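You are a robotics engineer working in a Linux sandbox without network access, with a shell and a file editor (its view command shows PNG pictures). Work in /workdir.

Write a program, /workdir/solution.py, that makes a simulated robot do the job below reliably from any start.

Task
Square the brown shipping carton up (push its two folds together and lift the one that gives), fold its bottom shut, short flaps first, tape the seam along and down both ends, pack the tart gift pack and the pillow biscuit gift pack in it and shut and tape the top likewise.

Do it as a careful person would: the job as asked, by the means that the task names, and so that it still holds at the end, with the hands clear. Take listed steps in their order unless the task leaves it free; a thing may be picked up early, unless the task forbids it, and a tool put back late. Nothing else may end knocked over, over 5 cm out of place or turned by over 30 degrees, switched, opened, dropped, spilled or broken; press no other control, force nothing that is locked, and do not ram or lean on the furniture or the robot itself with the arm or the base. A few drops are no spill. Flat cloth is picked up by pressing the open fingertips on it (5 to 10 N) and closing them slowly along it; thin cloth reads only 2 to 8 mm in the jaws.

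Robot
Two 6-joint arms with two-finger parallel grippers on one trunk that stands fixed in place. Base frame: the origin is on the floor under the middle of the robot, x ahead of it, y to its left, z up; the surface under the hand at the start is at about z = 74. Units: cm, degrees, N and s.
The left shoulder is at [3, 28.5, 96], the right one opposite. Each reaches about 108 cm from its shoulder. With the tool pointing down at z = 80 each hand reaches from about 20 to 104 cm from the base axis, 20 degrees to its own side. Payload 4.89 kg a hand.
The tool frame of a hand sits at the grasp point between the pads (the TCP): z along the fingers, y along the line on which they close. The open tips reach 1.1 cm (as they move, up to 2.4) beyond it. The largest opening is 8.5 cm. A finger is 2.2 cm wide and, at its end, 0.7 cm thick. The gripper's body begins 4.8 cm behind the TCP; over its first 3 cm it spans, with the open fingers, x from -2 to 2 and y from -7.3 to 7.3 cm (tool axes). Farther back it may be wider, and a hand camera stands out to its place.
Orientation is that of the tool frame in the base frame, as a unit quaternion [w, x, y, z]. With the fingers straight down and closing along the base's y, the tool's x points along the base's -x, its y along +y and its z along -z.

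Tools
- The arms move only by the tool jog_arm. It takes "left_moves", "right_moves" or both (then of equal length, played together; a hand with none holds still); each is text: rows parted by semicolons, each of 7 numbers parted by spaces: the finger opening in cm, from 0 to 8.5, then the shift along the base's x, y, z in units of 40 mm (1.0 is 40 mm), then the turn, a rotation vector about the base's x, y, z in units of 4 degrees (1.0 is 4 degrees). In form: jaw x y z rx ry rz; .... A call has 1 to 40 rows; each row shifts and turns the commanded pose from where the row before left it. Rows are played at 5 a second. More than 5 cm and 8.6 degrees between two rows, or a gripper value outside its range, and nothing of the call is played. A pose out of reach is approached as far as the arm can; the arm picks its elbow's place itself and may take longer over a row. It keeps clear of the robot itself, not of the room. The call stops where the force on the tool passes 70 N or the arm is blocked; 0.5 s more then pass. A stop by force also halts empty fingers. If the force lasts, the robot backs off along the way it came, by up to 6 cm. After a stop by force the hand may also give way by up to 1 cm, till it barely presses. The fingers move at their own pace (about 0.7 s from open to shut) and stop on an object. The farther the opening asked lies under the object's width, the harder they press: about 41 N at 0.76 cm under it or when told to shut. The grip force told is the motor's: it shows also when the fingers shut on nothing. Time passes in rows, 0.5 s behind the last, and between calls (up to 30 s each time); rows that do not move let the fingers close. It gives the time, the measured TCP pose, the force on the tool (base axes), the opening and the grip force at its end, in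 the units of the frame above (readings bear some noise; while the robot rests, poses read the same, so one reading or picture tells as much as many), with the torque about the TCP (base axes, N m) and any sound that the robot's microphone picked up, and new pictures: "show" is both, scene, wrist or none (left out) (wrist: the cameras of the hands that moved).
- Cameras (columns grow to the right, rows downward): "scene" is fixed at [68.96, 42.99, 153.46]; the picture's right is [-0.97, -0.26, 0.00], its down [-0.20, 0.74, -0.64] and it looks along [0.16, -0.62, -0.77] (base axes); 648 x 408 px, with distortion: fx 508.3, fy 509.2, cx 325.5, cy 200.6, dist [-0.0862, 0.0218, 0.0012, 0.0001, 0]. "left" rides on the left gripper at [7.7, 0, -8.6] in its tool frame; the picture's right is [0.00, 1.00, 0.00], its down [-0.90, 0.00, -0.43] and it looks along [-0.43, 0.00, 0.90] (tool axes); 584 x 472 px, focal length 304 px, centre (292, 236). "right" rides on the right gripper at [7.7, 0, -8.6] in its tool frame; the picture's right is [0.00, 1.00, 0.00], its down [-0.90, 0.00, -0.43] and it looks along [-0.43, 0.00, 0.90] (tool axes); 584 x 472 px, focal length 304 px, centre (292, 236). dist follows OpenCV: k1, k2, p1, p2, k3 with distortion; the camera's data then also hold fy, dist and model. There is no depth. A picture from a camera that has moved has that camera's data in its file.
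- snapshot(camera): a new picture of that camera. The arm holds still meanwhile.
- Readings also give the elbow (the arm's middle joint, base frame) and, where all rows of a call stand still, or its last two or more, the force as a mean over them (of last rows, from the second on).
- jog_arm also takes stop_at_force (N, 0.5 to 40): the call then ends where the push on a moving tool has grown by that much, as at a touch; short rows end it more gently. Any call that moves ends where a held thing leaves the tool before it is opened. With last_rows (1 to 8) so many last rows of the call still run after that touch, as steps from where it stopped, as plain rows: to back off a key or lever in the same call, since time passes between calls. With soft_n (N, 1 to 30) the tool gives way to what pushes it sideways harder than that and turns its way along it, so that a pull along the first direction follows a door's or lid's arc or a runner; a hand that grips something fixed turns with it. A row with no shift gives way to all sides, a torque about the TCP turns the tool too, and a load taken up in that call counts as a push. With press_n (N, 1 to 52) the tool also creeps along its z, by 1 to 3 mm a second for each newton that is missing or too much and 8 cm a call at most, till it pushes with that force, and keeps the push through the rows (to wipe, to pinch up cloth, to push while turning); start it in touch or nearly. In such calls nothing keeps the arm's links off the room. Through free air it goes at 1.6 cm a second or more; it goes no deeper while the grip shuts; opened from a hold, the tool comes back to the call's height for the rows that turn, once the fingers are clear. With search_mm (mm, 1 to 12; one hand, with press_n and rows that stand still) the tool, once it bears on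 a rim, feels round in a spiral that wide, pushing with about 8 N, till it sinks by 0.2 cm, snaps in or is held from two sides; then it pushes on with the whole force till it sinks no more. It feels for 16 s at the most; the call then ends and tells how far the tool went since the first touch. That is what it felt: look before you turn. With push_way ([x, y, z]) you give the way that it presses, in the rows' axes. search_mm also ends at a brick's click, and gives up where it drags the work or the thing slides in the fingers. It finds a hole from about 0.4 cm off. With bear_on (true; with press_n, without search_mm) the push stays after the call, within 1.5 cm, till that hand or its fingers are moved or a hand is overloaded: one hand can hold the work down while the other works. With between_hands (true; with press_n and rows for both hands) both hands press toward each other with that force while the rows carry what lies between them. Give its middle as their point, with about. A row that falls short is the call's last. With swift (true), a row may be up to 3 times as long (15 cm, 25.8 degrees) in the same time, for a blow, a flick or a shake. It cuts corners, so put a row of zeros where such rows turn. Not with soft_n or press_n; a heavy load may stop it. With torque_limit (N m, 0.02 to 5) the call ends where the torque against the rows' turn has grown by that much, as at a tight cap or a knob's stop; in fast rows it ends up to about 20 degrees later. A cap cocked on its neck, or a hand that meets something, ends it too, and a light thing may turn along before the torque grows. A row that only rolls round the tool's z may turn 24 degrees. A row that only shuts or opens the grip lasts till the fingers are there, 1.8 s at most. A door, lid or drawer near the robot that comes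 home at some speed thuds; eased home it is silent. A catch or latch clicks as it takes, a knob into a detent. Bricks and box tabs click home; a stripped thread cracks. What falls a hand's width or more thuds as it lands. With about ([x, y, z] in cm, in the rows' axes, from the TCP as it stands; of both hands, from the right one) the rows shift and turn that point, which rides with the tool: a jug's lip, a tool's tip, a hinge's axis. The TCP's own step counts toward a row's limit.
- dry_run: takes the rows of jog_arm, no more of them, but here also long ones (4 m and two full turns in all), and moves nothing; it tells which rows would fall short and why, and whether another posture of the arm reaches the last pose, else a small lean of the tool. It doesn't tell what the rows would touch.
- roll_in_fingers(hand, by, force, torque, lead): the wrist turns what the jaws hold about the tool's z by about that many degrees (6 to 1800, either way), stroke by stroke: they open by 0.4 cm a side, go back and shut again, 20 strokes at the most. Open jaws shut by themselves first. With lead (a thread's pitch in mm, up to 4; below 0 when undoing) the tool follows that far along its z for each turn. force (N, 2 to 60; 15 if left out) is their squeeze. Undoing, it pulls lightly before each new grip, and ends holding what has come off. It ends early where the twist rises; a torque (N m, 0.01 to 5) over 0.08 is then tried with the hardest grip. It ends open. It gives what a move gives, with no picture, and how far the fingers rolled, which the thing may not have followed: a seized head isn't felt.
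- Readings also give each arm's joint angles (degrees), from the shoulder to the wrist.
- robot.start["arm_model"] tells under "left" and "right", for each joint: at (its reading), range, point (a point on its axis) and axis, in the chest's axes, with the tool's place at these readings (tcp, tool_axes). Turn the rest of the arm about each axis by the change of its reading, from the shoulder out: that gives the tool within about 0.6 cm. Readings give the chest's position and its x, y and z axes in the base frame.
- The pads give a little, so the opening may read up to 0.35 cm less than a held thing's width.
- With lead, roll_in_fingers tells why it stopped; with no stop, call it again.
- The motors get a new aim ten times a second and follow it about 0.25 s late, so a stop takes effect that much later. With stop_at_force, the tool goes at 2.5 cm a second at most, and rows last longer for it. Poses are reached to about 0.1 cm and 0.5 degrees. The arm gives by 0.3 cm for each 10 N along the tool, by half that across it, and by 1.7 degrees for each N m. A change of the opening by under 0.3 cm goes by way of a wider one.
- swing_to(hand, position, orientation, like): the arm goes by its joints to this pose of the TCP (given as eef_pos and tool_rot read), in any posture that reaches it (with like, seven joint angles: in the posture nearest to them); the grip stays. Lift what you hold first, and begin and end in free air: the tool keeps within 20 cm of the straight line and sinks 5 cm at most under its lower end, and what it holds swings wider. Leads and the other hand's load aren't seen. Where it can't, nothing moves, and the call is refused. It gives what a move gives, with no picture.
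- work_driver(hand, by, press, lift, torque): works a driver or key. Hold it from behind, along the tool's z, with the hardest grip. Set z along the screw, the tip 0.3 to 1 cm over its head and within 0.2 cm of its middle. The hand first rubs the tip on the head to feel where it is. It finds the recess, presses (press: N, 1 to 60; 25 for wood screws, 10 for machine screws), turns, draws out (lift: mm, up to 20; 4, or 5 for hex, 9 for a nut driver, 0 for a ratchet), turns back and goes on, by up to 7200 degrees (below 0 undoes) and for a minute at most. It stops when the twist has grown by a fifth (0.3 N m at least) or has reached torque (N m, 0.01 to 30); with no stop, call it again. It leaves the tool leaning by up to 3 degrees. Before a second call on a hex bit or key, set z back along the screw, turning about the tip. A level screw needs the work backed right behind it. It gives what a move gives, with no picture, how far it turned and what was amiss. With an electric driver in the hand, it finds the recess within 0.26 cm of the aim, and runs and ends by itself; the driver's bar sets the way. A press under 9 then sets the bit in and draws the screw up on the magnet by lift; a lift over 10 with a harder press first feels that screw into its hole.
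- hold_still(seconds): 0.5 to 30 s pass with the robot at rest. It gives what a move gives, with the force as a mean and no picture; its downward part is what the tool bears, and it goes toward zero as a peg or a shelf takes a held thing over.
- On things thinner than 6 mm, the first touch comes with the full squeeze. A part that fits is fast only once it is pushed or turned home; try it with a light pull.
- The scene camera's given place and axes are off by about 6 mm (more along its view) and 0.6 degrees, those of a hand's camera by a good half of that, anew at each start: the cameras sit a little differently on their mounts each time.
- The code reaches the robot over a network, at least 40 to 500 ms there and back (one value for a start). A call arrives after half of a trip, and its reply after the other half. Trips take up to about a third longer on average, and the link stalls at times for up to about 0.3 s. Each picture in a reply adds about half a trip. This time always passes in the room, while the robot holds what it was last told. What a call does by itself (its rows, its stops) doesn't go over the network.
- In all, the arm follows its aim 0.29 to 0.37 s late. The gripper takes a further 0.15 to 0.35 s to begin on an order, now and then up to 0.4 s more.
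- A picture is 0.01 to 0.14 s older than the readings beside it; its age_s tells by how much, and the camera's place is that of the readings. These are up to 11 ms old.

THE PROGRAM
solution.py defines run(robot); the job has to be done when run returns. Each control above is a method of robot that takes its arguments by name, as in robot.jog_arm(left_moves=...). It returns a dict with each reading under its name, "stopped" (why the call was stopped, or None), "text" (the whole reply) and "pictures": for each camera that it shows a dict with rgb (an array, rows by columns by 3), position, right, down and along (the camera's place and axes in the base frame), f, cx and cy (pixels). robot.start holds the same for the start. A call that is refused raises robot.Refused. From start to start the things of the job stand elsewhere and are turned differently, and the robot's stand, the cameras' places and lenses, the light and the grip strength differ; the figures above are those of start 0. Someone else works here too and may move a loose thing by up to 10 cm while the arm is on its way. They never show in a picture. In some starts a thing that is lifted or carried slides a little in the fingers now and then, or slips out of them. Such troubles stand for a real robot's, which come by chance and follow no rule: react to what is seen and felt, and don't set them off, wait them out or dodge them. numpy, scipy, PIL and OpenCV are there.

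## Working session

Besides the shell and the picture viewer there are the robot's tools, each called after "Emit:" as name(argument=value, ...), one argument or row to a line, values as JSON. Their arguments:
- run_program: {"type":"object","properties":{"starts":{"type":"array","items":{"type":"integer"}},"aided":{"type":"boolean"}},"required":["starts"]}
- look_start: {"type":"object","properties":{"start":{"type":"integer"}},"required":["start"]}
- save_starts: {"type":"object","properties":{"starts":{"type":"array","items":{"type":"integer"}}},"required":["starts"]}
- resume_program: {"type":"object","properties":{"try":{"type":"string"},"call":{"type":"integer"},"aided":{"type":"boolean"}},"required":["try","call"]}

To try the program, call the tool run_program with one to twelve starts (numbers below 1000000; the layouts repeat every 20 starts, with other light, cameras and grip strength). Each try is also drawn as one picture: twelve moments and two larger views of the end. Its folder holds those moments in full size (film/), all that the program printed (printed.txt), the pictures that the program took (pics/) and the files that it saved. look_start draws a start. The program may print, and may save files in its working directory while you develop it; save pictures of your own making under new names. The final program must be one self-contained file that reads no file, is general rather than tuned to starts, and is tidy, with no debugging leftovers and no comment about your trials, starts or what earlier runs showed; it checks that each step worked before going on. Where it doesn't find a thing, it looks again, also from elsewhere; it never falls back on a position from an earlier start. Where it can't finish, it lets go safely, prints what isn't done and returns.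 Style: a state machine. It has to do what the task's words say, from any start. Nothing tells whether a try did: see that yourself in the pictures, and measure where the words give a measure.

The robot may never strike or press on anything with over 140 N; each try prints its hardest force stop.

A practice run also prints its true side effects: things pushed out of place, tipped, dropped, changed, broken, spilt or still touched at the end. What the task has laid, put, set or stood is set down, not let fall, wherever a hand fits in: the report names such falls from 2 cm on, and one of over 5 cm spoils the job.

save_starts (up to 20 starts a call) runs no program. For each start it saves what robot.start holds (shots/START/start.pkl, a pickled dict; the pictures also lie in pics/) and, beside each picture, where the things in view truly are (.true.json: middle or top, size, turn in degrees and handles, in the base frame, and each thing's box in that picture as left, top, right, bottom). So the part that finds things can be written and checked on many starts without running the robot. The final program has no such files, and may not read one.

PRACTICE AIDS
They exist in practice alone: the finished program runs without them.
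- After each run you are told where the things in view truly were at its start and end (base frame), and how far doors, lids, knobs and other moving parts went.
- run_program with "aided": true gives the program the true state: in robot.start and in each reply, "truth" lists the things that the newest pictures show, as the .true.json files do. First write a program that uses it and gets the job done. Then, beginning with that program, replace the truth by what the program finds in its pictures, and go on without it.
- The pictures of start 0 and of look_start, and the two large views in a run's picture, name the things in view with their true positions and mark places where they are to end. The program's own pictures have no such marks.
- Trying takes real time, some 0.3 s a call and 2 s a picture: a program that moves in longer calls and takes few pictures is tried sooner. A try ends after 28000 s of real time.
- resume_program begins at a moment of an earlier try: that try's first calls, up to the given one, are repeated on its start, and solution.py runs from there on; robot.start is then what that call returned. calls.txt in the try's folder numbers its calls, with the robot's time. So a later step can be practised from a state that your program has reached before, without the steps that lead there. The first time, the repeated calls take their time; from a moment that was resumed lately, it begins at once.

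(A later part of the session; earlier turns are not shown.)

Emit:
run_program(
  starts=[65,68,71,72,73,74],
  aided=true,
)

```text
start 65: the program ran to its end; ended at 945 s after 353 calls; force stops 0; side effects: none; picture: runs/042_start65/film.png
truly, at the start (base frame, cm): brown shipping carton middle [75.2, -24.7, 74.2], turned -1.0 degrees; tart gift pack middle [70.9, -0.8, 75.9], turned 73.0 degrees; brown shipping carton inside top [75.1, -29.2, 81.3], turned -1.0 degrees; pillow biscuit gift pack middle [88.9, -1.4, 75.9], turned 69.0 degrees; brown shipping carton left bottom flap middle [72.0, -32.9, 74.8], turned to 0.0 degrees (shut 90.0, open 0.0); brown shipping carton front bottom flap middle [75.0, -33.3, 74.2], turned to 0.0 degrees (shut 90.0, open 0.0); brown shipping carton left wall middle [72.2, -24.6, 74.8], turned to 2.0 degrees (shut 90.0, open 0.0); brown shipping carton left top flap middle [72.4, -16.4, 74.8], turned to 0.0 degrees (shut 90.0, open 0.0); blue tape gun middle [79.4, -54.5, 76.9], turned 2.0 degrees; brown shipping carton front top flap middle [75.4, -16.1, 74.2], turned to 0.0 degrees (shut 90.0, open 0.0); brown shipping carton back bottom flap middle [89.0, -33.6, 75.1], turned to 0.0 degrees (shut 90.0, open 0.0); brown shipping carton back wall middle [89.2, -25.0, 75.1], turned to 178.0 degrees (shut 90.0, open 0.0); brown shipping carton back top flap middle [89.4, -16.4, 75.1], turned to 0.0 degrees (shut 90.0, open 0.0); brown shipping carton right top flap middle [92.4, -16.8, 74.4], turned to -0.0 degrees (shut 90.0, open 0.0)
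truly, at the end (base frame, cm): brown shipping carton middle [69.3, -27.8, 79.2], turned 146.0 degrees; brown shipping carton left top flap middle [78.7, -25.5, 83.9], turned to 89.9 degrees (shut 90.0, open 0.0); brown shipping carton left wall middle [81.7, -27.4, 79.2], turned to 89.2 degrees (shut 90.0, open 0.0); brown shipping carton front top flap middle [71.3, -24.9, 84.3], turned to 90.3 degrees (shut 90.0, open 0.0); brown shipping carton right top flap middle [67.8, -18.1, 83.9], turned to 89.9 degrees (shut 90.0, open 0.0); brown shipping carton back top flap middle [75.2, -18.7, 84.3], turned to 90.3 degrees (shut 90.0, open 0.0); brown shipping carton right wall middle [64.8, -16.1, 79.2], turned to 89.2 degrees (shut 90.0, open 0.0); blue tape gun middle [79.6, -55.1, 76.9], turned -7.0 degrees; brown shipping carton back wall middle [77.2, -15.8, 79.2], turned to 90.8 degrees (shut 90.0, open 0.0); carton leaflet middle [112.1, -26.3, 87.3], turned -97.0 degrees
truly, parts that move: brown shipping carton left bottom flap turns from 90 (shut) to 0 (open) degrees: 0 at the start, -26.3 to 141.9 on the way, 89.8 at the end; brown shipping carton front bottom flap turns from 90 (shut) to 0 (open) degrees: 0 at the start, 0 to 90.3 on the way, 90 at the end; brown shipping carton left wall turns from 90 (shut) to 0 (open) degrees: 2 at the start, 2 to 135 on the way, 89.2 at the end; brown shipping carton left top flap turns from 90 (shut) to 0 (open) degrees: 0 at the start, 0 to 137.6 on the way, 89.9 at the end; brown shipping carton front top flap turns from 90 (shut) to 0 (open) degrees: 0 at the start, -55 to 90.3 on the way, 90.3 at the end; brown shipping carton back bottom flap turns from 90 (shut) to 0 (open) degrees: 0 at the start, 0 to 90.3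 on the way, 90 at the end; brown shipping carton back wall turns from 90 (shut) to 0 (open) degrees: 178 at the start, 45 to 178 on the way, 90.8 at the end; brown shipping carton back top flap turns from 90 (shut) to 0 (open) degrees: 0 at the start, -55.1 to 90.3 on the way, 90.3 at the end
  !112 stopped in row 9 (right hand): the held thing left the tool; the commanded pose is now the measured one 
@112 aim roller: the tape gun has left the fingers
  !184  heard: snap
  !340  heard: snap
The carton is packed and taped shut.

start 68: the program ran to its end; ended at 963 s after 354 calls; force stops 0; side effects: none; picture: runs/042_start68/film.png
truly, at the start (base frame, cm): brown shipping carton middle [65.8, -10.7, 74.2], turned -80.0 degrees; tart gift pack middle [59.1, 8.3, 75.9], turned -1.0 degrees; brown shipping carton inside top [61.5, -11.4, 81.3], turned -80.0 degrees; pillow biscuit gift pack middle [76.8, 8.1, 75.9], turned -154.0 degrees; brown shipping carton back bottom flap middle [59.7, -25.9, 75.1], turned to 0.0 degrees (shut 90.0, open 0.0); blue tape gun middle [64.3, -44.5, 76.9], turned 2.0 degrees; brown shipping carton back wall middle [68.2, -24.5, 75.1], turned to 178.0 degrees (shut 90.0, open 0.0); brown shipping carton back top flap middle [76.7, -23.0, 75.1], turned to 0.0 degrees (shut 90.0, open 0.0); brown shipping carton front bottom flap middle [57.3, -12.2, 74.2], turned to 0.0 degrees (shut 90.0, open 0.0); brown shipping carton left bottom flap middle [57.2, -9.1, 74.8], turned to 0.0 degrees (shut 90.0, open 0.0); brown shipping carton left wall middle [65.3, -7.7, 74.8], turned to 2.0 degrees (shut 90.0, open 0.0); brown shipping carton front top flap middle [74.4, -9.2, 74.2], turned to 0.0 degrees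 (shut 90.0, open 0.0); brown shipping carton left top flap middle [73.5, -6.3, 74.8], turned to 0.0 degrees (shut 90.0, open 0.0)
truly, at the end (base frame, cm): brown shipping carton middle [63.6, -18.7, 79.2], turned 154.0 degrees; brown shipping carton left top flap middle [72.7, -15.2, 83.9], turned to 89.9 degrees (shut 90.0, open 0.0); brown shipping carton left wall middle [75.9, -16.7, 79.2], turned to 89.4 degrees (shut 90.0, open 0.0); brown shipping carton right top flap middle [60.8, -9.3, 83.9], turned to 89.9 degrees (shut 90.0, open 0.0); brown shipping carton front top flap middle [65.2, -15.5, 84.3], turned to 90.3 degrees (shut 90.0, open 0.0); carton leaflet middle [98.5, -17.6, 87.3], turned -97.0 degrees; brown shipping carton back top flap middle [68.3, -9.0, 84.3], turned to 90.3 degrees (shut 90.0, open 0.0); brown shipping carton right wall middle [57.6, -7.7, 79.2], turned to 89.4 degrees (shut 90.0, open 0.0); brown shipping carton back wall middle [69.9, -5.8, 79.2], turned to 90.6 degrees (shut 90.0, open 0.0); blue tape gun middle [64.0, -44.7, 76.9], turned -8.0 degrees
truly, parts that move: brown shipping carton back bottom flap turns from 90 (shut) to 0 (open) degrees: 0 at the start, -0.1 to 90.3 on the way, 90 at the end; brown shipping carton back wall turns from 90 (shut) to 0 (open) degrees: 178 at the start, 45 to 178 on the way, 90.6 at the end; brown shipping carton back top flap turns from 90 (shut) to 0 (open) degrees: 0 at the start, -53.6 to 90.3 on the way, 90.3 at the end; brown shipping carton front bottom flap turns from 90 (shut) to 0 (open) degrees: 0 at the start, 0 to 90.3 on the way, 90 at the end; brown shipping carton left bottom flap turns from 90 (shut) to 0 (open) degrees: 0 at the start, -25.2 to 141.8 on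 the way, 89.7 at the end; brown shipping carton left wall turns from 90 (shut) to 0 (open) degrees: 2 at the start, 2 to 135 on the way, 89.4 at the end; brown shipping carton front top flap turns from 90 (shut) to 0 (open) degrees: 0 at the start, -54.2 to 90.3 on the way, 90.3 at the end; brown shipping carton left top flap turns from 90 (shut) to 0 (open) degrees: 0 at the start, 0 to 136.3 on the way, 89.9 at the end
  !128  heard: snap
  !284  heard: snap
  !288 stopped in row 26 (right hand): the held thing left the tool; the commanded pose is now the measured one 
@288 put gun back: the tape gun has left the fingers
  !341  heard: snap
The carton is packed and taped shut.

start 71: the program ran to its end; ended at 887 s after 290 calls; force stops 0; side effects: none; picture: runs/042_start71/film.png
truly, at the start (base frame, cm): brown shipping carton middle [60.9, -6.2, 74.2], turned -71.0 degrees; tart gift pack middle [59.3, 15.3, 75.9], turned 84.0 degrees; brown shipping carton inside top [56.6, -7.6, 81.3], turned -71.0 degrees; pillow biscuit gift pack middle [83.4, 13.9, 75.9], turned 75.0 degrees; brown shipping carton back wall middle [65.3, -19.4, 75.1], turned to 178.0 degrees (shut 90.0, open 0.0); brown shipping carton back bottom flap middle [57.1, -22.2, 75.1], turned to 0.0 degrees (shut 90.0, open 0.0); blue tape gun middle [64.3, -39.5, 76.9], turned 2.0 degrees; brown shipping carton back top flap middle [73.5, -16.7, 75.1], turned to 0.0 degrees (shut 90.0, open 0.0); brown shipping carton front bottom flap middle [52.7, -8.9, 74.2], turned to 0.0 degrees (shut 90.0, open 0.0); brown shipping carton left wall middle [59.9, -3.3, 74.8], turned to 2.0 degrees (shut 90.0, open 0.0); brown shipping carton left bottom flap middle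 [52.1, -6.0, 74.8], turned to 0.0 degrees (shut 90.0, open 0.0); brown shipping carton front top flap middle [69.0, -3.4, 74.2], turned to 0.0 degrees (shut 90.0, open 0.0); brown shipping carton left top flap middle [67.7, -0.7, 74.8], turned to 0.0 degrees (shut 90.0, open 0.0); carton leaflet middle [99.6, -18.2, 87.3], turned -79.0 degrees
truly, at the end (base frame, cm): brown shipping carton middle [63.6, -13.5, 79.2], turned 155.0 degrees; brown shipping carton left top flap middle [72.6, -9.7, 83.9], turned to 89.9 degrees (shut 90.0, open 0.0); brown shipping carton left wall middle [75.8, -11.2, 79.2], turned to 89.4 degrees (shut 90.0, open 0.0); carton leaflet middle [99.6, -18.2, 87.3], turned -79.0 degrees; brown shipping carton right top flap middle [60.6, -4.1, 83.9], turned to 89.9 degrees (shut 90.0, open 0.0); brown shipping carton front top flap middle [65.1, -10.2, 84.3], turned to 90.3 degrees (shut 90.0, open 0.0); brown shipping carton back top flap middle [68.0, -3.6, 84.3], turned to 90.3 degrees (shut 90.0, open 0.0); brown shipping carton right wall middle [57.3, -2.7, 79.2], turned to 89.4 degrees (shut 90.0, open 0.0); brown shipping carton back wall middle [69.5, -0.4, 79.2], turned to 90.6 degrees (shut 90.0, open 0.0); blue tape gun middle [64.3, -39.4, 76.9], turned -8.0 degrees
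truly, parts that move: brown shipping carton back wall turns from 90 (shut) to 0 (open) degrees: 178 at the start, 45 to 178 on the way, 90.6 at the end; brown shipping carton back bottom flap turns from 90 (shut) to 0 (open) degrees: 0 at the start, 0 to 90.3 on the way, 90 at the end; brown shipping carton back top flap turns from 90 (shut) to 0 (open) degrees: 0 at the start, -54.2 to 90.3 on the way, 90.3 at the end; brown shipping carton front bottom flap turns from 90 (shut) to 0 (open) degrees: 0 at the start, 0 to 90.3 on the way, 90 at the end; brown shipping carton left wall turns from 90 (shut) to 0 (open) degrees: 2 at the start, 2 to 135 on the way, 89.4 at the end; brown shipping carton left bottom flap turns from 90 (shut) to 0 (open) degrees: 0 at the start, -27.5 to 145.2 on the way, 89.7 at the end; brown shipping carton front top flap turns from 90 (shut) to 0 (open) degrees: 0 at the start, -54.8 to 90.3 on the way, 90.3 at the end; brown shipping carton left top flap turns from 90 (shut) to 0 (open) degrees: 0 at the start, 0 to 136.4 on the way, 89.9 at the end
  !123  heard: snap
  !277  heard: snap
The carton is packed and taped shut.

start 72: the program ran to its end; ended at 817 s after 302 calls; force stops 0; side effects: none; picture: runs/042_start72/film.png
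truly, at the start (base frame, cm): brown shipping carton middle [81.9, -6.7, 74.2], turned -69.0 degrees; tart gift pack middle [64.7, 12.2, 75.9], turned 125.0 degrees; brown shipping carton inside top [77.8, -8.3, 81.3], turned -69.0 degrees; pillow biscuit gift pack middle [91.6, 14.9, 75.9], turned -8.0 degrees; brown shipping carton back bottom flap middle [78.9, -22.9, 75.1], turned to 0.0 degrees (shut 90.0, open 0.0); brown shipping carton front bottom flap middle [73.9, -9.8, 74.2], turned to 0.0 degrees (shut 90.0, open 0.0); brown shipping carton left bottom flap middle [73.2, -6.9, 74.8], turned to 0.0 degrees (shut 90.0, open 0.0); blue tape gun middle [74.3, -39.5, 76.9], turned 2.0 degrees; brown shipping carton back wall middle [87.0, -19.8, 75.1], turned to 178.0 degrees (shut 90.0, open 0.0); brown shipping carton left wall middle [80.8, -3.9, 74.8], turned to 2.0 degrees (shut 90.0, open 0.0); brown shipping carton back top flap middle [95.0, -16.6, 75.1], turned to 0.0 degrees (shut 90.0, open 0.0); brown shipping carton left top flap middle [88.5, -0.9, 74.8], turned to 0.0 degrees (shut 90.0, open 0.0); brown shipping carton front top flap middle [90.0, -3.6, 74.2], turned to 0.0 degrees (shut 90.0, open 0.0)
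truly, at the end (base frame, cm): brown shipping carton middle [65.2, -13.7, 79.2], turned 155.0 degrees; brown shipping carton left top flap middle [74.2, -10.0, 83.9], turned to 90.0 degrees (shut 90.0, open 0.0); brown shipping carton left wall middle [77.4, -11.5, 79.2], turned to 89.3 degrees (shut 90.0, open 0.0); brown shipping carton right top flap middle [62.2, -4.4, 83.9], turned to 90.0 degrees (shut 90.0, open 0.0); brown shipping carton front top flap middle [66.7, -10.5, 84.3], turned to 90.2 degrees (shut 90.0, open 0.0); brown shipping carton back top flap middle [69.6, -3.9, 84.3], turned to 90.3 degrees (shut 90.0, open 0.0); brown shipping carton right wall middle [59.0, -2.9, 79.2], turned to 89.3 degrees (shut 90.0, open 0.0); blue tape gun middle [74.7, -39.2, 76.9], turned -8.0 degrees; brown shipping carton back wall middle [71.2, -0.7, 79.2], turned to 90.7 degrees (shut 90.0, open 0.0); carton leaflet middle [114.0, -6.6, 87.3], turned -91.0 degrees
truly, parts that move: brown shipping carton back bottom flap turns from 90 (shut) to 0 (open) degrees: 0 at the start, 0 to 90.3 on the way, 90 at the end; brown shipping carton front bottom flap turns from 90 (shut) to 0 (open) degrees: 0 at the start, 0 to 90.3 on the way, 90 at the end; brown shipping carton left bottom flap turns from 90 (shut) to 0 (open) degrees: 0 at the start, -26 to 142.7 on the way, 89.7 at the end; brown shipping carton back wall turns from 90 (shut) to 0 (open) degrees: 178 at the start, 45 to 178 on the way, 90.7 at the end; brown shipping carton left wall turns from 90 (shut) to 0 (open) degrees: 2 at the start, 2 to 135 on the way, 89.3 at the end; brown shipping carton back top flap turns from 90 (shut) to 0 (open) degrees: 0 at the start, -53.7 to 90.3 on the way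, 90.3 at the end; brown shipping carton left top flap turns from 90 (shut) to 0 (open) degrees: 0 at the start, 0 to 135.7 on the way, 90 at the end; brown shipping carton front top flap turns from 90 (shut) to 0 (open) degrees: 0 at the start, -53.8 to 90.3 on the way, 90.2 at the end
  !135  heard: snap
  !289  heard: snap
The carton is packed and taped shut.

start 73: the program ran to its end; ended at 1144 s after 390 calls; force stops 0; side effects: none; picture: runs/042_start73/film.png
truly, at the start (base frame, cm): brown shipping carton middle [72.4, -16.4, 74.2], turned -84.0 degrees; tart gift pack middle [70.9, 6.0, 75.9], turned 141.0 degrees; brown shipping carton inside top [68.0, -16.9, 81.3], turned -84.0 degrees; pillow biscuit gift pack middle [95.9, 4.2, 75.9], turned 25.0 degrees; brown shipping carton back bottom flap middle [65.2, -31.2, 75.1], turned to 0.0 degrees (shut 90.0, open 0.0); brown shipping carton back wall middle [73.8, -30.3, 75.1], turned to 178.0 degrees (shut 90.0, open 0.0); brown shipping carton front bottom flap middle [63.8, -17.3, 74.2], turned to 0.0 degrees (shut 90.0, open 0.0); blue tape gun middle [74.3, -49.5, 76.9], turned 2.0 degrees; brown shipping carton left bottom flap middle [63.9, -14.2, 74.8], turned to 0.0 degrees (shut 90.0, open 0.0); brown shipping carton back top flap middle [82.4, -29.5, 75.1], turned to 0.0 degrees (shut 90.0, open 0.0); brown shipping carton left wall middle [72.1, -13.4, 74.8], turned to 2.0 degrees (shut 90.0, open 0.0); brown shipping carton front top flap middle [81.0, -15.5, 74.2], turned to 0.0 degrees (shut 90.0, open 0.0); brown shipping carton left top flap middle [80.3, -12.6, 74.8], turned to 0.0 degrees (shut 90.0, open 0.0)
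truly, at the end (base frame, cm): brown shipping carton middle [63.3, -23.3, 79.2], turned 149.0 degrees; brown shipping carton left top flap middle [72.6, -20.5, 83.9], turned to 89.9 degrees (shut 90.0, open 0.0); brown shipping carton left wall middle [75.7, -22.3, 79.2], turned to 89.5 degrees (shut 90.0, open 0.0); brown shipping carton front top flap middle [65.1, -20.2, 84.3], turned to 90.3 degrees (shut 90.0, open 0.0); brown shipping carton right top flap middle [61.2, -13.7, 83.9], turned to 89.9 degrees (shut 90.0, open 0.0); brown shipping carton back top flap middle [68.7, -14.0, 84.3], turned to 90.3 degrees (shut 90.0, open 0.0); brown shipping carton right wall middle [58.2, -11.9, 79.2], turned to 89.5 degrees (shut 90.0, open 0.0); blue tape gun middle [74.0, -49.9, 76.9], turned -8.0 degrees; brown shipping carton back wall middle [70.6, -10.9, 79.2], turned to 90.5 degrees (shut 90.0, open 0.0); carton leaflet middle [107.1, -29.7, 87.3], turned -104.0 degrees
truly, parts that move: brown shipping carton back bottom flap turns from 90 (shut) to 0 (open) degrees: 0 at the start, -0.1 to 90.3 on the way, 89.9 at the end; brown shipping carton back wall turns from 90 (shut) to 0 (open) degrees: 178 at the start, 45 to 178 on the way, 90.5 at the end; brown shipping carton front bottom flap turns from 90 (shut) to 0 (open) degrees: 0 at the start, 0 to 90.3 on the way, 90 at the end; brown shipping carton left bottom flap turns from 90 (shut) to 0 (open) degrees: 0 at the start, -29.7 to 144.9 on the way, 89.7 at the end; brown shipping carton back top flap turns from 90 (shut) to 0 (open) degrees: 0 at the start, -54.2 to 90.3 on the way, 90.3 at the end; brown shipping carton left wall turns from 90 (shut) to 0 (open) degrees: 2 at the start, 2 to 135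 on the way, 89.5 at the end; brown shipping carton front top flap turns from 90 (shut) to 0 (open) degrees: 0 at the start, -54.4 to 90.3 on the way, 90.3 at the end; brown shipping carton left top flap turns from 90 (shut) to 0 (open) degrees: 0 at the start, 0 to 135.4 on the way, 89.9 at the end
  !126  heard: snap
@251 put gun back: a move was refused: -0.19 is not a number from 0 to 8.5
?259 carton K[ 67.  -16.   79.2] y151 z-1.00 a89 [[90, 90, 90, 90], [90, 90, 90, 90]] sup [0.85 0.85] err [-0.1  0.1 -0. ] 0.1 a-0 f38 1s
  !294 stopped in row 4 (left hand): the held thing left the tool; the commanded pose is now the measured one 
@294 tape seam: a move was stopped in row 4 (left hand): the held thing left the tool
  !298  heard: snap
@308 check seam: no tape shows on the near end and the seam
  !376  heard: snap
The carton is packed and taped shut.

start 74: the program ran to its end; ended at 844 s after 294 calls; force stops 0; side effects: none; picture: runs/042_start74/film.png
truly, at the start (base frame, cm): brown shipping carton middle [74.1, -11.4, 74.2], turned -94.0 degrees; tart gift pack middle [74.3, 9.2, 75.9], turned -20.0 degrees; brown shipping carton inside top [69.7, -11.1, 81.3], turned -94.0 degrees; pillow biscuit gift pack middle [92.2, 9.7, 75.9], turned 128.0 degrees; brown shipping carton back bottom flap middle [64.4, -24.7, 75.1], turned to 0.0 degrees (shut 90.0, open 0.0); brown shipping carton front bottom flap middle [65.5, -10.7, 74.2], turned to 0.0 degrees (shut 90.0, open 0.0); brown shipping carton left bottom flap middle [66.1, -7.8, 74.8], turned to 0.0 degrees (shut 90.0, open 0.0); brown shipping carton back wall middle [73.0, -25.3, 75.1], turned to 178.0 degrees (shut 90.0, open 0.0); brown shipping carton left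 wall middle [74.3, -8.4, 74.8], turned to 2.0 degrees (shut 90.0, open 0.0); brown shipping carton back top flap middle [81.6, -26.0, 75.1], turned to 0.0 degrees (shut 90.0, open 0.0)
truly, at the end (base frame, cm): brown shipping carton middle [69.3, -18.5, 79.2], turned 150.0 degrees; brown shipping carton left top flap middle [78.5, -15.6, 83.9], turned to 89.9 degrees (shut 90.0, open 0.0); brown shipping carton left wall middle [81.6, -17.4, 79.2], turned to 89.2 degrees (shut 90.0, open 0.0); brown shipping carton right top flap middle [67.1, -8.9, 83.9], turned to 89.9 degrees (shut 90.0, open 0.0); brown shipping carton front top flap middle [71.0, -15.4, 84.3], turned to 90.3 degrees (shut 90.0, open 0.0); brown shipping carton back top flap middle [74.5, -9.1, 84.3], turned to 90.3 degrees (shut 90.0, open 0.0); brown shipping carton right wall middle [64.0, -7.2, 79.2], turned to 89.2 degrees (shut 90.0, open 0.0); blue tape gun middle [79.7, -44.5, 76.9], turned -8.0 degrees; brown shipping carton back wall middle [76.3, -6.0, 79.2], turned to 90.8 degrees (shut 90.0, open 0.0); carton leaflet middle [117.6, -15.2, 87.3], turned -90.0 degrees
truly, parts that move: brown shipping carton back bottom flap turns from 90 (shut) to 0 (open) degrees: 0 at the start, -0.1 to 90.3 on the way, 90 at the end; brown shipping carton front bottom flap turns from 90 (shut) to 0 (open) degrees: 0 at the start, 0 to 90.3 on the way, 90 at the end; brown shipping carton left bottom flap turns from 90 (shut) to 0 (open) degrees: 0 at the start, -26.8 to 142.5 on the way, 89.7 at the end; brown shipping carton back wall turns from 90 (shut) to 0 (open) degrees: 178 at the start, 45 to 178 on the way, 90.8 at the end; brown shipping carton left wall turns from 90 (shut) to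 0 (open) degrees: 2 at the start, 2 to 135 on the way, 89.2 at the end; brown shipping carton back top flap turns from 90 (shut) to 0 (open) degrees: 0 at the start, -54.4 to 90.3 on the way, 90.3 at the end; brown shipping carton left top flap turns from 90 (shut) to 0 (open) degrees: 0 at the start, 0 to 137.2 on the way, 89.9 at the end; brown shipping carton front top flap turns from 90 (shut) to 0 (open) degrees: 0 at the start, -53.7 to 90.3 on the way, 90.3 at the end
  !126  heard: snap
  !281  heard: snap
The carton is packed and taped shut.
```

```bash
cd /workdir && grep -v "^roll" runs/042_start73/log.txt | cut -c1-200 | awk '/== take gun @2[34]/{p=1} p' | head -62; echo; grep -v "^roll" runs/042_start68/log.txt | cut -c1-200 | awk '/== tape near end @2/{p=1} p' | head -20
```

```text
== take gun @242 t722
#244 gun [ 86.9 -56.5  76.9] y-8.5 sup [0.78] err [ 0.2 -0.1  0. ] 0s
#246 gun [ 86.5 -56.4  76.9] y-8.9 sup [0.62] err [-0.2  0.1  0. ] 0s
== put gun back @249 t747
#251  t=753 L p[ 62.2 -14.   87.3] F[-2.5  0.7  5.3] T[ 0.    0.05 -0.01] w4.65 R p[ 67.3 -50.7  81.2] F[ 0.2  0.7 -0.4] T[ 0.   -0.02  0.02] w0.01
put gun back: a move was refused: -0.19 is not a number from 0 to 8.5
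== recover @252 t753
== look @256 t767
?259 carton K[ 67.  -16.   79.2] y151 z-1.00 a89 [[90, 90, 90, 90], [90, 90, 90, 90]] sup [0.85 0.85] err [-0.1  0.1 -0. ] 0.1 a-0 f38 1s
== fold long @259 t770
#267 carton K[ 67.3 -15.1  79.2] y152 z-1.00 a89 [[90, 90, 90, 90], [90, 90, 90, 90]] sup [0.93 0.84 0.88 0.88 0.93] err [-0.1  0.  -0. ] 0.2 a-0 f-0 2s
== take gun @267 t795
#269 gun [ 86.1 -57.2  76.9] y-12.6 sup [0.81] err [ 0.  -0.1  0. ] 0s
#271 gun [ 85.8 -57.   76.9] y-12.9 sup [0.63] err [-0.2  0.2  0. ] 0s
== aim roller @274 t820
#277 held_gun [ 71.1 -16.7  87.8] y73.0 sup [] err [ 0. -0.  0.] 0s
== tape far end @277 t829
== tape seam @290 t862
  !294 stopped in row 4 (left hand): the held thing left the tool; the commanded pose is now the measured one 
#294  t=874 L p[ 62.7 -12.2  88.2] F[0.2 0.1 0.2] T[0.   0.01 0.03] w4.59 R p[ 73.6 -18.5 105.8] F[-0.5  0.4 -4. ] T[0.   0.08 0.  ] w2.17
tape seam: a move was stopped in row 4 (left hand): the held thing left the tool
== recover @295 t874
== put gun back @297 t880
  !298  heard: snap
== check seam @302 t903
#305 carton K[ 67.4 -15.2  79.2] y152 z-1.00 a89 [[90, 90, 90, 90], [90, 90, 90, 90]] sup [0.97] err [-0.1 -0.  -0. ] 0.1 a-0 f-0 1s
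#308 tape_shown {'far end': 0.35, 'near end': 0.0, 'seam': 0.0} sup []  0s
#308  t=912 L p[ 56.5  -5.3 101. ] F[0.5 0.6 0.1] T[-0.03  0.02  0.01] w8.51 R p[ 81.6 -28.4  89.5] F[ 0.6 -1.   0.1] T[-0.01  0.    0.03] w8.53
check seam: no tape shows on the near end and the seam
== recover @309 t912
== look @312 t922
#315 carton K[ 67.4 -15.2  79.2] y152 z-1.00 a89 [[90, 90, 90, 90], [90, 90, 90, 90]] sup [0.96] err [-0.1 -0.  -0. ] 0.1 a-0 f-0 0s
== move over @315 t926
#318 fit_carton K[ 67.5 -15.1  79.2] y152 z-1.00 a90 [[90, 90, 90, 90], [90, 90, 90, 90]] sup [0.91] err [-0.  0. -0.] 0.3 a1 f-0 1s
== look @324 t949
#327 carton K[ 66.7 -17.   79.2] y149 z-1.00 a89 [[90, 90, 90, 90], [90, 90, 90, 90]] sup [0.95] err [-0.1  0.  -0. ] 0.2 a-0 f-0 1s
== fold long @327 t954
#335 carton K[ 66.6 -17.1  79.2] y149 z-1.00 a89 [[90, 90, 90, 90], [90, 90, 90, 90]] sup [0.91] err [-0.1 -0.  -0. ] 0.1 a-0 f-0 1s
== take gun @335 t977
#337 gun [ 87.2 -56.4  76.9] y-7.5 sup [0.8] err [ 0.1 -0.   0. ] 0s
#339 gun [ 86.8 -56.4  76.9] y-8.4 sup [0.62] err [-0.2  0.2  0. ] 0s
== aim roller @342 t1001
#345 held_gun [ 70.1 -19.1  87.9] y91.2 sup [] err [ 0.1 -0.1 -0. ] 0s
== tape far end @345 t1010
== tape seam @357 t1041
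== tape near end @366 t1083
  !376  heard: snap
== put gun back @378 t1111
== check seam @383 t1134
#386 carton K[ 66.8 -17.1  79.2] y149 z-1.00 a89 [[90, 90, 90, 90], [90, 90, 90, 90]] sup [0.95 0.96] err [-0.1  0.  -0. ] 0.1 a-0 f-0 1s
#389 tape_shown {'far end': 0.36, 'near end': 0.59, 'seam': 0.78} sup []  0s
== finish @389 t1143
The carton is packed and taped shut.

== tape near end @275 t748
  !284  heard: snap
== put gun back @286 t771
  !288 stopped in row 26 (right hand): the held thing left the tool; the commanded pose is now the measured one 
#288  t=782 L p[ 60.3   7.9 106.5] F[ 1.2 -1.   0.3] T[ 0.03 -0.01 -0.01] w5.96 R p[ 58.5 -44.7  85.6] F[0.7 0.  0.2] T[0.03 0.   0.02] w0.00
put gun back: the tape gun has left the fingers
== recover @289 t782
== look @292 t790
#295 carton K[ 66.5 -12.2  79.2] y154 z-1.00 a90 [[90, 90, 90, 90], [90, 90, 90, 90]] sup [0.94 0.94] err [-0.1 -0.  -0. ] 0.1 a0 f-0 1s
== fold long @295 t794
#303 carton K[ 66.4 -12.1  79.2] y153 z-1.00 a89 [[90, 90, 90, 90], [90, 90, 68, 90]] sup [0.89] err [-0.1  0.1 -0. ] 0.3 a-0 f-22 1s
== take gun @303 t816
#305 gun [ 81.1 -50.3  76.9] y-25.4 sup [0.77] err [0.  0.2 0. ] 0s
#307 gun [ 81.  -50.3  76.9] y-25.6 sup [0.49] err [-0.1  0.2  0. ] 0s
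== aim roller @310 t836
#313 held_gun [ 69.9 -13.7  87.6] y72.0 sup [] err [ 0.1 -0.1 -0. ] 0s
== tape far end @313 t844
== tape seam @323 t868
== tape near end @332 t907
  !341  heard: snap
```

```bash
cd /workdir/dev; wc -l src/*; cat src/10_base.py src/20_rig.py
```

```text
  132 src/10_base.py
  202 src/20_rig.py
  114 src/30_carton.py
  205 src/35_view.py
  153 src/40_eyes.py
   72 src/45_roller.py
  739 src/50_job.py
 1617 total
import collections
import itertools

import cv2
import numpy as np
from scipy import linalg, ndimage
from scipy.spatial.transform import Rotation

# ---------------------------------------------------------------- sizes (cm)

TABLE = 74.0                        # height of the table top
LONG, SHORT = 20.0, 14.0            # the carton's walls, from fold to fold
BOARD = 0.35
FLAP = 7.15
LONG_HINGE, SHORT_HINGE = 5.05, 4.65    # the flaps' creases, from the middle of the walls
PACK = np.array([12.5, 5.6, 3.8])
ROLLER = 1.35                       # radius of the tape gun's roller
TAPE_WIDTH = 4.8
TAPE_END = 4.8                      # how far the tape goes down each end
FINGER = 1.1                        # half the width of a finger


# ---------------------------------------------------------------- geometry

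X, Y, Z = np.eye(3)
HANDS = ("left", "right")
SIDE = {"left": 1, "right": -1}


def vec(*values):
    return np.array(values, float)


def unit(v):
    return np.asarray(v, float) / np.linalg.norm(v)


def sin(degrees):
    return np.sin(np.radians(degrees))


def cos(degrees):
    return np.cos(np.radians(degrees))


def wrap(degrees, period=360.0):
    return (degrees + period / 2) % period - period / 2


def shift(*v):
    """A pose (4 x 4) that only shifts."""
    m = np.eye(4)
    m[:3, 3] = v[0] if len(v) == 1 else v
    return m


def turn(axis, degrees):
    """A pose that only turns about a unit axis."""
    x, y, z = axis
    cross = np.array([[0, -z, y], [z, 0, -x], [-y, x, 0]])
    m = np.eye(4)
    m[:3, :3] += sin(degrees) * cross + (1 - cos(degrees)) * cross @ cross
    return m


def facing(z, x):
    """The turn whose z axis is z and whose x axis is as near to x as can be."""
    z = unit(z)
    x = unit(x - z * np.dot(x, z))
    m = np.eye(4)
    m[:3, :3] = np.stack([x, np.cross(z, x), z], 1)
    return m


def level(x, y, z, yaw):
    return shift(x, y, z) @ turn(Z, yaw)


def place(pose, points):
    return np.asarray(points, float) @ pose[:3, :3].T + pose[:3, 3]


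def inverse(pose):
    return np.linalg.inv(pose)


def heading(pose):
    return np.degrees(np.arctan2(pose[1, 0], pose[0, 0]))


def between(a, b):
    """Shift and rotation vector (degrees) that lead from pose a to pose b."""
    return b[:3, 3] - a[:3, 3], np.degrees(Rotation.from_matrix(b[:3, :3] @ a[:3, :3].T).as_rotvec())


def blend(a, b, part):
    d, w = between(a, b)
    m = a.copy()
    m[:3, :3] = Rotation.from_rotvec(np.radians(w * part)).as_matrix() @ a[:3, :3]
    m[:3, 3] += d * part
    return m


def steps(first, last, longest):
    """Evenly spaced values after first, up to and including last."""
    return np.linspace(first, last, max(1, int(np.ceil(abs(last - first) / longest - 1e-6))) + 1)[1:]


def lean(toward, degrees, camera):
    """The turn of a tool that points down, its body leaning toward a level direction."""
    return facing(-Z * cos(degrees) - unit(toward) * sin(degrees), camera)


def tip_reach(jaw):
    """How far the fingertips stand beyond the tool's centre point."""
    return float(np.interp(jaw, [0, 2, 4, 5, 6, 7, 8.5], [2.36, 2.35, 2.2, 2.08, 1.9, 1.65, 1.12]))


def tip(point, orientation, jaw, x=0.0, y=0.0):
    """The tool pose that puts the spot (x, y) of the fingertips' end on a point."""
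    return shift(point) @ orientation @ shift(-x, -y, -tip_reach(jaw))


def each(poses):
    """A list of {hand: pose} as {hand: list of poses}."""
    return {hand: [p[hand] for p in poses] for hand in poses[0]}


def raised(poses, by):
    return {hand: shift(0, 0, by) @ pose for hand, pose in poses.items()}


# ---------------------------------------------------------------- the two arms

FOLDED_ELBOW, FOLDED_WRIST = 158, 148     # beyond these angles an arm meets itself
JOINT_RADIUS = 7.0
HAND_POINTS = vec((0, 5.5, -5), (0, -5.5, -5), (8, 0, -10), (-4, 0, -10), (0, 0, -14), (0, 0, -20))


class Trouble(Exception):
    """A step did not work."""


class Dropped(Trouble):
    """A held thing has left the fingers."""


class Moved(Trouble):
    """A thing is no longer where it was seen."""


class Arm:
    """One arm's chain of joints, to foresee what it can reach."""

    def __init__(self, model, chest):
        self.at = np.array(model["at"], float)
        self.low, self.high = np.array(model["range"], float).T
        self.points = np.array(model["point"], float) + chest
        self.axes = np.array(model["axis"], float)
        self.tool = shift(np.array(model["tcp"]) + chest)
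        self.tool[:3, :3] = np.array(model["tool_axes"]).T

    def forward(self, angles):
        """The tool's pose, and a point on each joint's axis and that axis."""
        m, points, axes = np.eye(4), [], []
        for point, axis, by in zip(self.points, self.axes, angles - self.at):
            points.append(place(m, point))
            axes.append(m[:3, :3] @ axis)
            m = m @ shift(point) @ turn(axis, by) @ shift(-point)
        return m @ self.tool, np.array(points), np.array(axes)

    def solve(self, goal):
        """Joint angles for a tool pose in the arm's usual posture, and by how much they miss it."""
        angles = self.at.copy()
        for _ in range(60):
            pose, points, axes = self.forward(angles)
            d, w = between(pose, goal)
            miss = np.r_[d, 20 * np.radians(w)]
            if np.linalg.norm(miss) < 0.05:
                break
            slope = np.vstack([np.cross(axes, pose[:3, 3] - points).T, 20 * axes.T])
            step = np.degrees(np.linalg.solve(slope.T @ slope + np.eye(len(angles)), slope.T @ miss))
            angles += step * min(1, 12 / np.abs(step[:-1]).max())
            angles[:-1] = np.clip(angles[:-1], self.low[:-1], self.high[:-1])
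        angles[-1] = wrap(angles[-1])
        return angles, np.linalg.norm(miss)

    def spare(self, goal):
        """Degrees left to the nearest joint stop or to a stretched elbow; below 0 if out of reach."""
        angles, miss = self.solve(goal)
        room = np.minimum(angles - self.low, self.high - angles)
        room[3] = min(angles[3] - 14, FOLDED_ELBOW - angles[3])
        room[5] = FOLDED_WRIST - angles[5]
        return -miss if miss > 0.1 else room[self.high > self.low].min()

    def rightmost(self, goal):
        """The least y that the arm's joints take up."""
        return self.forward(self.solve(goal)[0])[1][:, 1].min() - JOINT_RADIUS

    def within_reach(self, pose):
        """The pose, leant and then drawn toward the shoulder as far as it takes to keep the elbow bent."""
        inward = unit((self.points[0] - pose[:3, 3]) * [1, 1, 0])
        for count in range(18):
            angles, miss = self.solve(pose)
            if miss < 0.1 and angles[3] > 25:
                break
            if count < 6:
                pose = shift(pose[:3, 3]) @ turn(np.cross(Z, inward), 4) @ shift(-pose[:3, 3]) @ pose
            else:
                pose = shift(1.5 * inward) @ pose
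        return pose


class Rig:
    """Moves the hands through poses and keeps the newest readings."""

    def __init__(self, robot):
        self.robot = robot
        self.now = robot.start
        self.arms = {h: Arm(self.now["arm_model"][h], vec(*self.now["chest position"])) for h in HANDS}
        self.aim = {h: self.pose(h) for h in HANDS}
        self.jaw = {h: min(8.5, self.width(h)) for h in HANDS}
        self.holds = dict.fromkeys(HANDS)       # what each hand carries
        self.heard = ""

    def pose(self, hand):
        w, x, y, z = self.now[hand + "_tool_rot"]
        m = shift(self.now[hand + "_eef_pos"])
        m[:3, :3] = Rotation.from_quat([x, y, z, w]).as_matrix()
        return m

    def force(self, hand):
        return vec(*self.now.get(hand + "_mean force", self.now[hand + "_wrist_force"]))

    def torque(self, hand):
        """The torque on a tool in its own axes."""
        return vec(*self.now[hand + "_torque"]) @ self.pose(hand)[:3, :3]

    def width(self, hand):
        return float(self.now[hand + "_gripper_width"])

    def move(self, left=None, right=None, jaw=None, step=3.0, swing=6.0, rest=0, **options):
        """Goes through a pose or a list of poses with one hand or both; tells why it stopped, if it did.

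        jaw is one opening for the moving hands, or one for each by name. step (cm) and swing
        (degrees) are the longest row; rest rows stand still at the end.
        """
        ways = {h: [w] if isinstance(w, np.ndarray) else list(w)
                for h, w in zip(HANDS, (left, right)) if w is not None}
        if jaw is not None:
            self.jaw.update(jaw if isinstance(jaw, dict) else {h: jaw for h in ways})
        at = {h: self.aim[h] for h in ways}
        rows = []
        for i in range(max(len(w) for w in ways.values())):
            to = {h: w[min(i, len(w) - 1)] for h, w in ways.items()}
            gaps = [between(at[h], to[h]) for h in ways]
            count = max(max(np.linalg.norm(d) / step, np.linalg.norm(w) / swing) for d, w in gaps)
            parts = steps(0, 1, 1 / max(count, 1))
            rows += [{h: blend(at[h], to[h], part) for h in ways} for part in parts]
            at = to
        rows += [at] * rest
        for batch in np.array_split(rows, (len(rows) + 39) // 40):
            stopped = self._play(batch, options)
            if stopped:
                return stopped
        return None

    def _play(self, rows, options):
        moves = {}
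        for hand in rows[0]:
            lines = []
            for row in rows:
                d, w = between(self.aim[hand], row[hand])
                lines.append(" ".join("%.5f" % v for v in (self.jaw[hand], *(d / 4), *(w / 4))))
                self.aim[hand] = row[hand]
            moves[hand + "_moves"] = "; ".join(lines)
        try:
            self.now = self.robot.jog_arm(**moves, **options)
        except self.robot.Refused as refusal:
            self.aim = {h: self.pose(h) for h in HANDS}
            raise Trouble("a move was refused: %s" % refusal)
        self.heard += " ".join(line for line in self.now["text"].split("\n") if line.startswith("heard"))
        stopped = self.now["stopped"] or ("out of reach" if "out of reach" in self.now["text"] else None)
        if stopped:
            self.aim = {h: self.pose(h) for h in HANDS}
        for hand in HANDS:
            if self.holds[hand] and stopped and "left the tool" in stopped and hand + " hand" in stopped:
                thing, self.holds[hand] = self.holds[hand], None
                raise Dropped("the %s has left the fingers" % thing)
        return stopped

    def go(self, left=None, right=None, **options):
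        """A move that has to get through."""
        stopped = self.move(left, right, **options)
        if stopped:
            raise Trouble("a move was " + stopped.split(";")[0])

    def way(self, hand, goal, height):
        """Up, across at a height and down again, rolling the way that the wrist's stops allow."""
        start = self.aim[hand]
        roll = self.now[hand + "_joint angles"][-1] - self.arms[hand].solve(goal)[0][-1]
        roll *= -np.sign(self.arms[hand].axes[-1] @ self.arms[hand].tool[:3, 2])
        first, last = (shift(0, 0, max(0, height - p[2, 3])) @ p for p in (start, goal))
        parts = np.linspace(0, 1, 5)
        poses = [blend(first, last @ turn(Z, -roll), t) @ turn(Z, roll * t) for t in parts]
        return [self.arms[hand].within_reach(pose) for pose in poses] + [goal]

    def follow(self, ways, **options):
        """Goes through {hand: poses}; goes on where empty fingers lost touch or a pose on the way was out of reach."""
        for _ in range(5):
            stopped = self.move(**ways, **options)
            if not stopped:
                return
            if "left the tool" not in stopped and "out of reach" not in stopped:
                break
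            gaps = sum(np.array([np.linalg.norm((p - self.aim[h]) * [20, 20, 20, 1]) for p in way]) for h, way in ways.items())
            first = min(int(np.argmin(gaps)) + ("out of reach" in stopped), len(gaps) - 1)
            ways = {h: way[first:] for h, way in ways.items()}
        raise Trouble("a move was " + stopped.split(";")[0])

    def travel(self, goals, height=0.0, jaw=None):
        self.follow({h: self.way(h, goal, height) for h, goal in goals.items()}, jaw=jaw, step=4.0, swing=8.0)

    def touch(self, hand, goal, force=3.0, step=0.3):
        """Creeps toward a pose; tells whether something was met on the way."""
        return bool(self.move(**{hand: goal}, stop_at_force=force, step=step))

    def grip(self, hands, jaw, rest=6):
        self.move(**{h: self.aim[h] for h in hands}, jaw=jaw, rest=rest)

    def wait(self, seconds):
        self.now = self.robot.hold_still(seconds=seconds)
```

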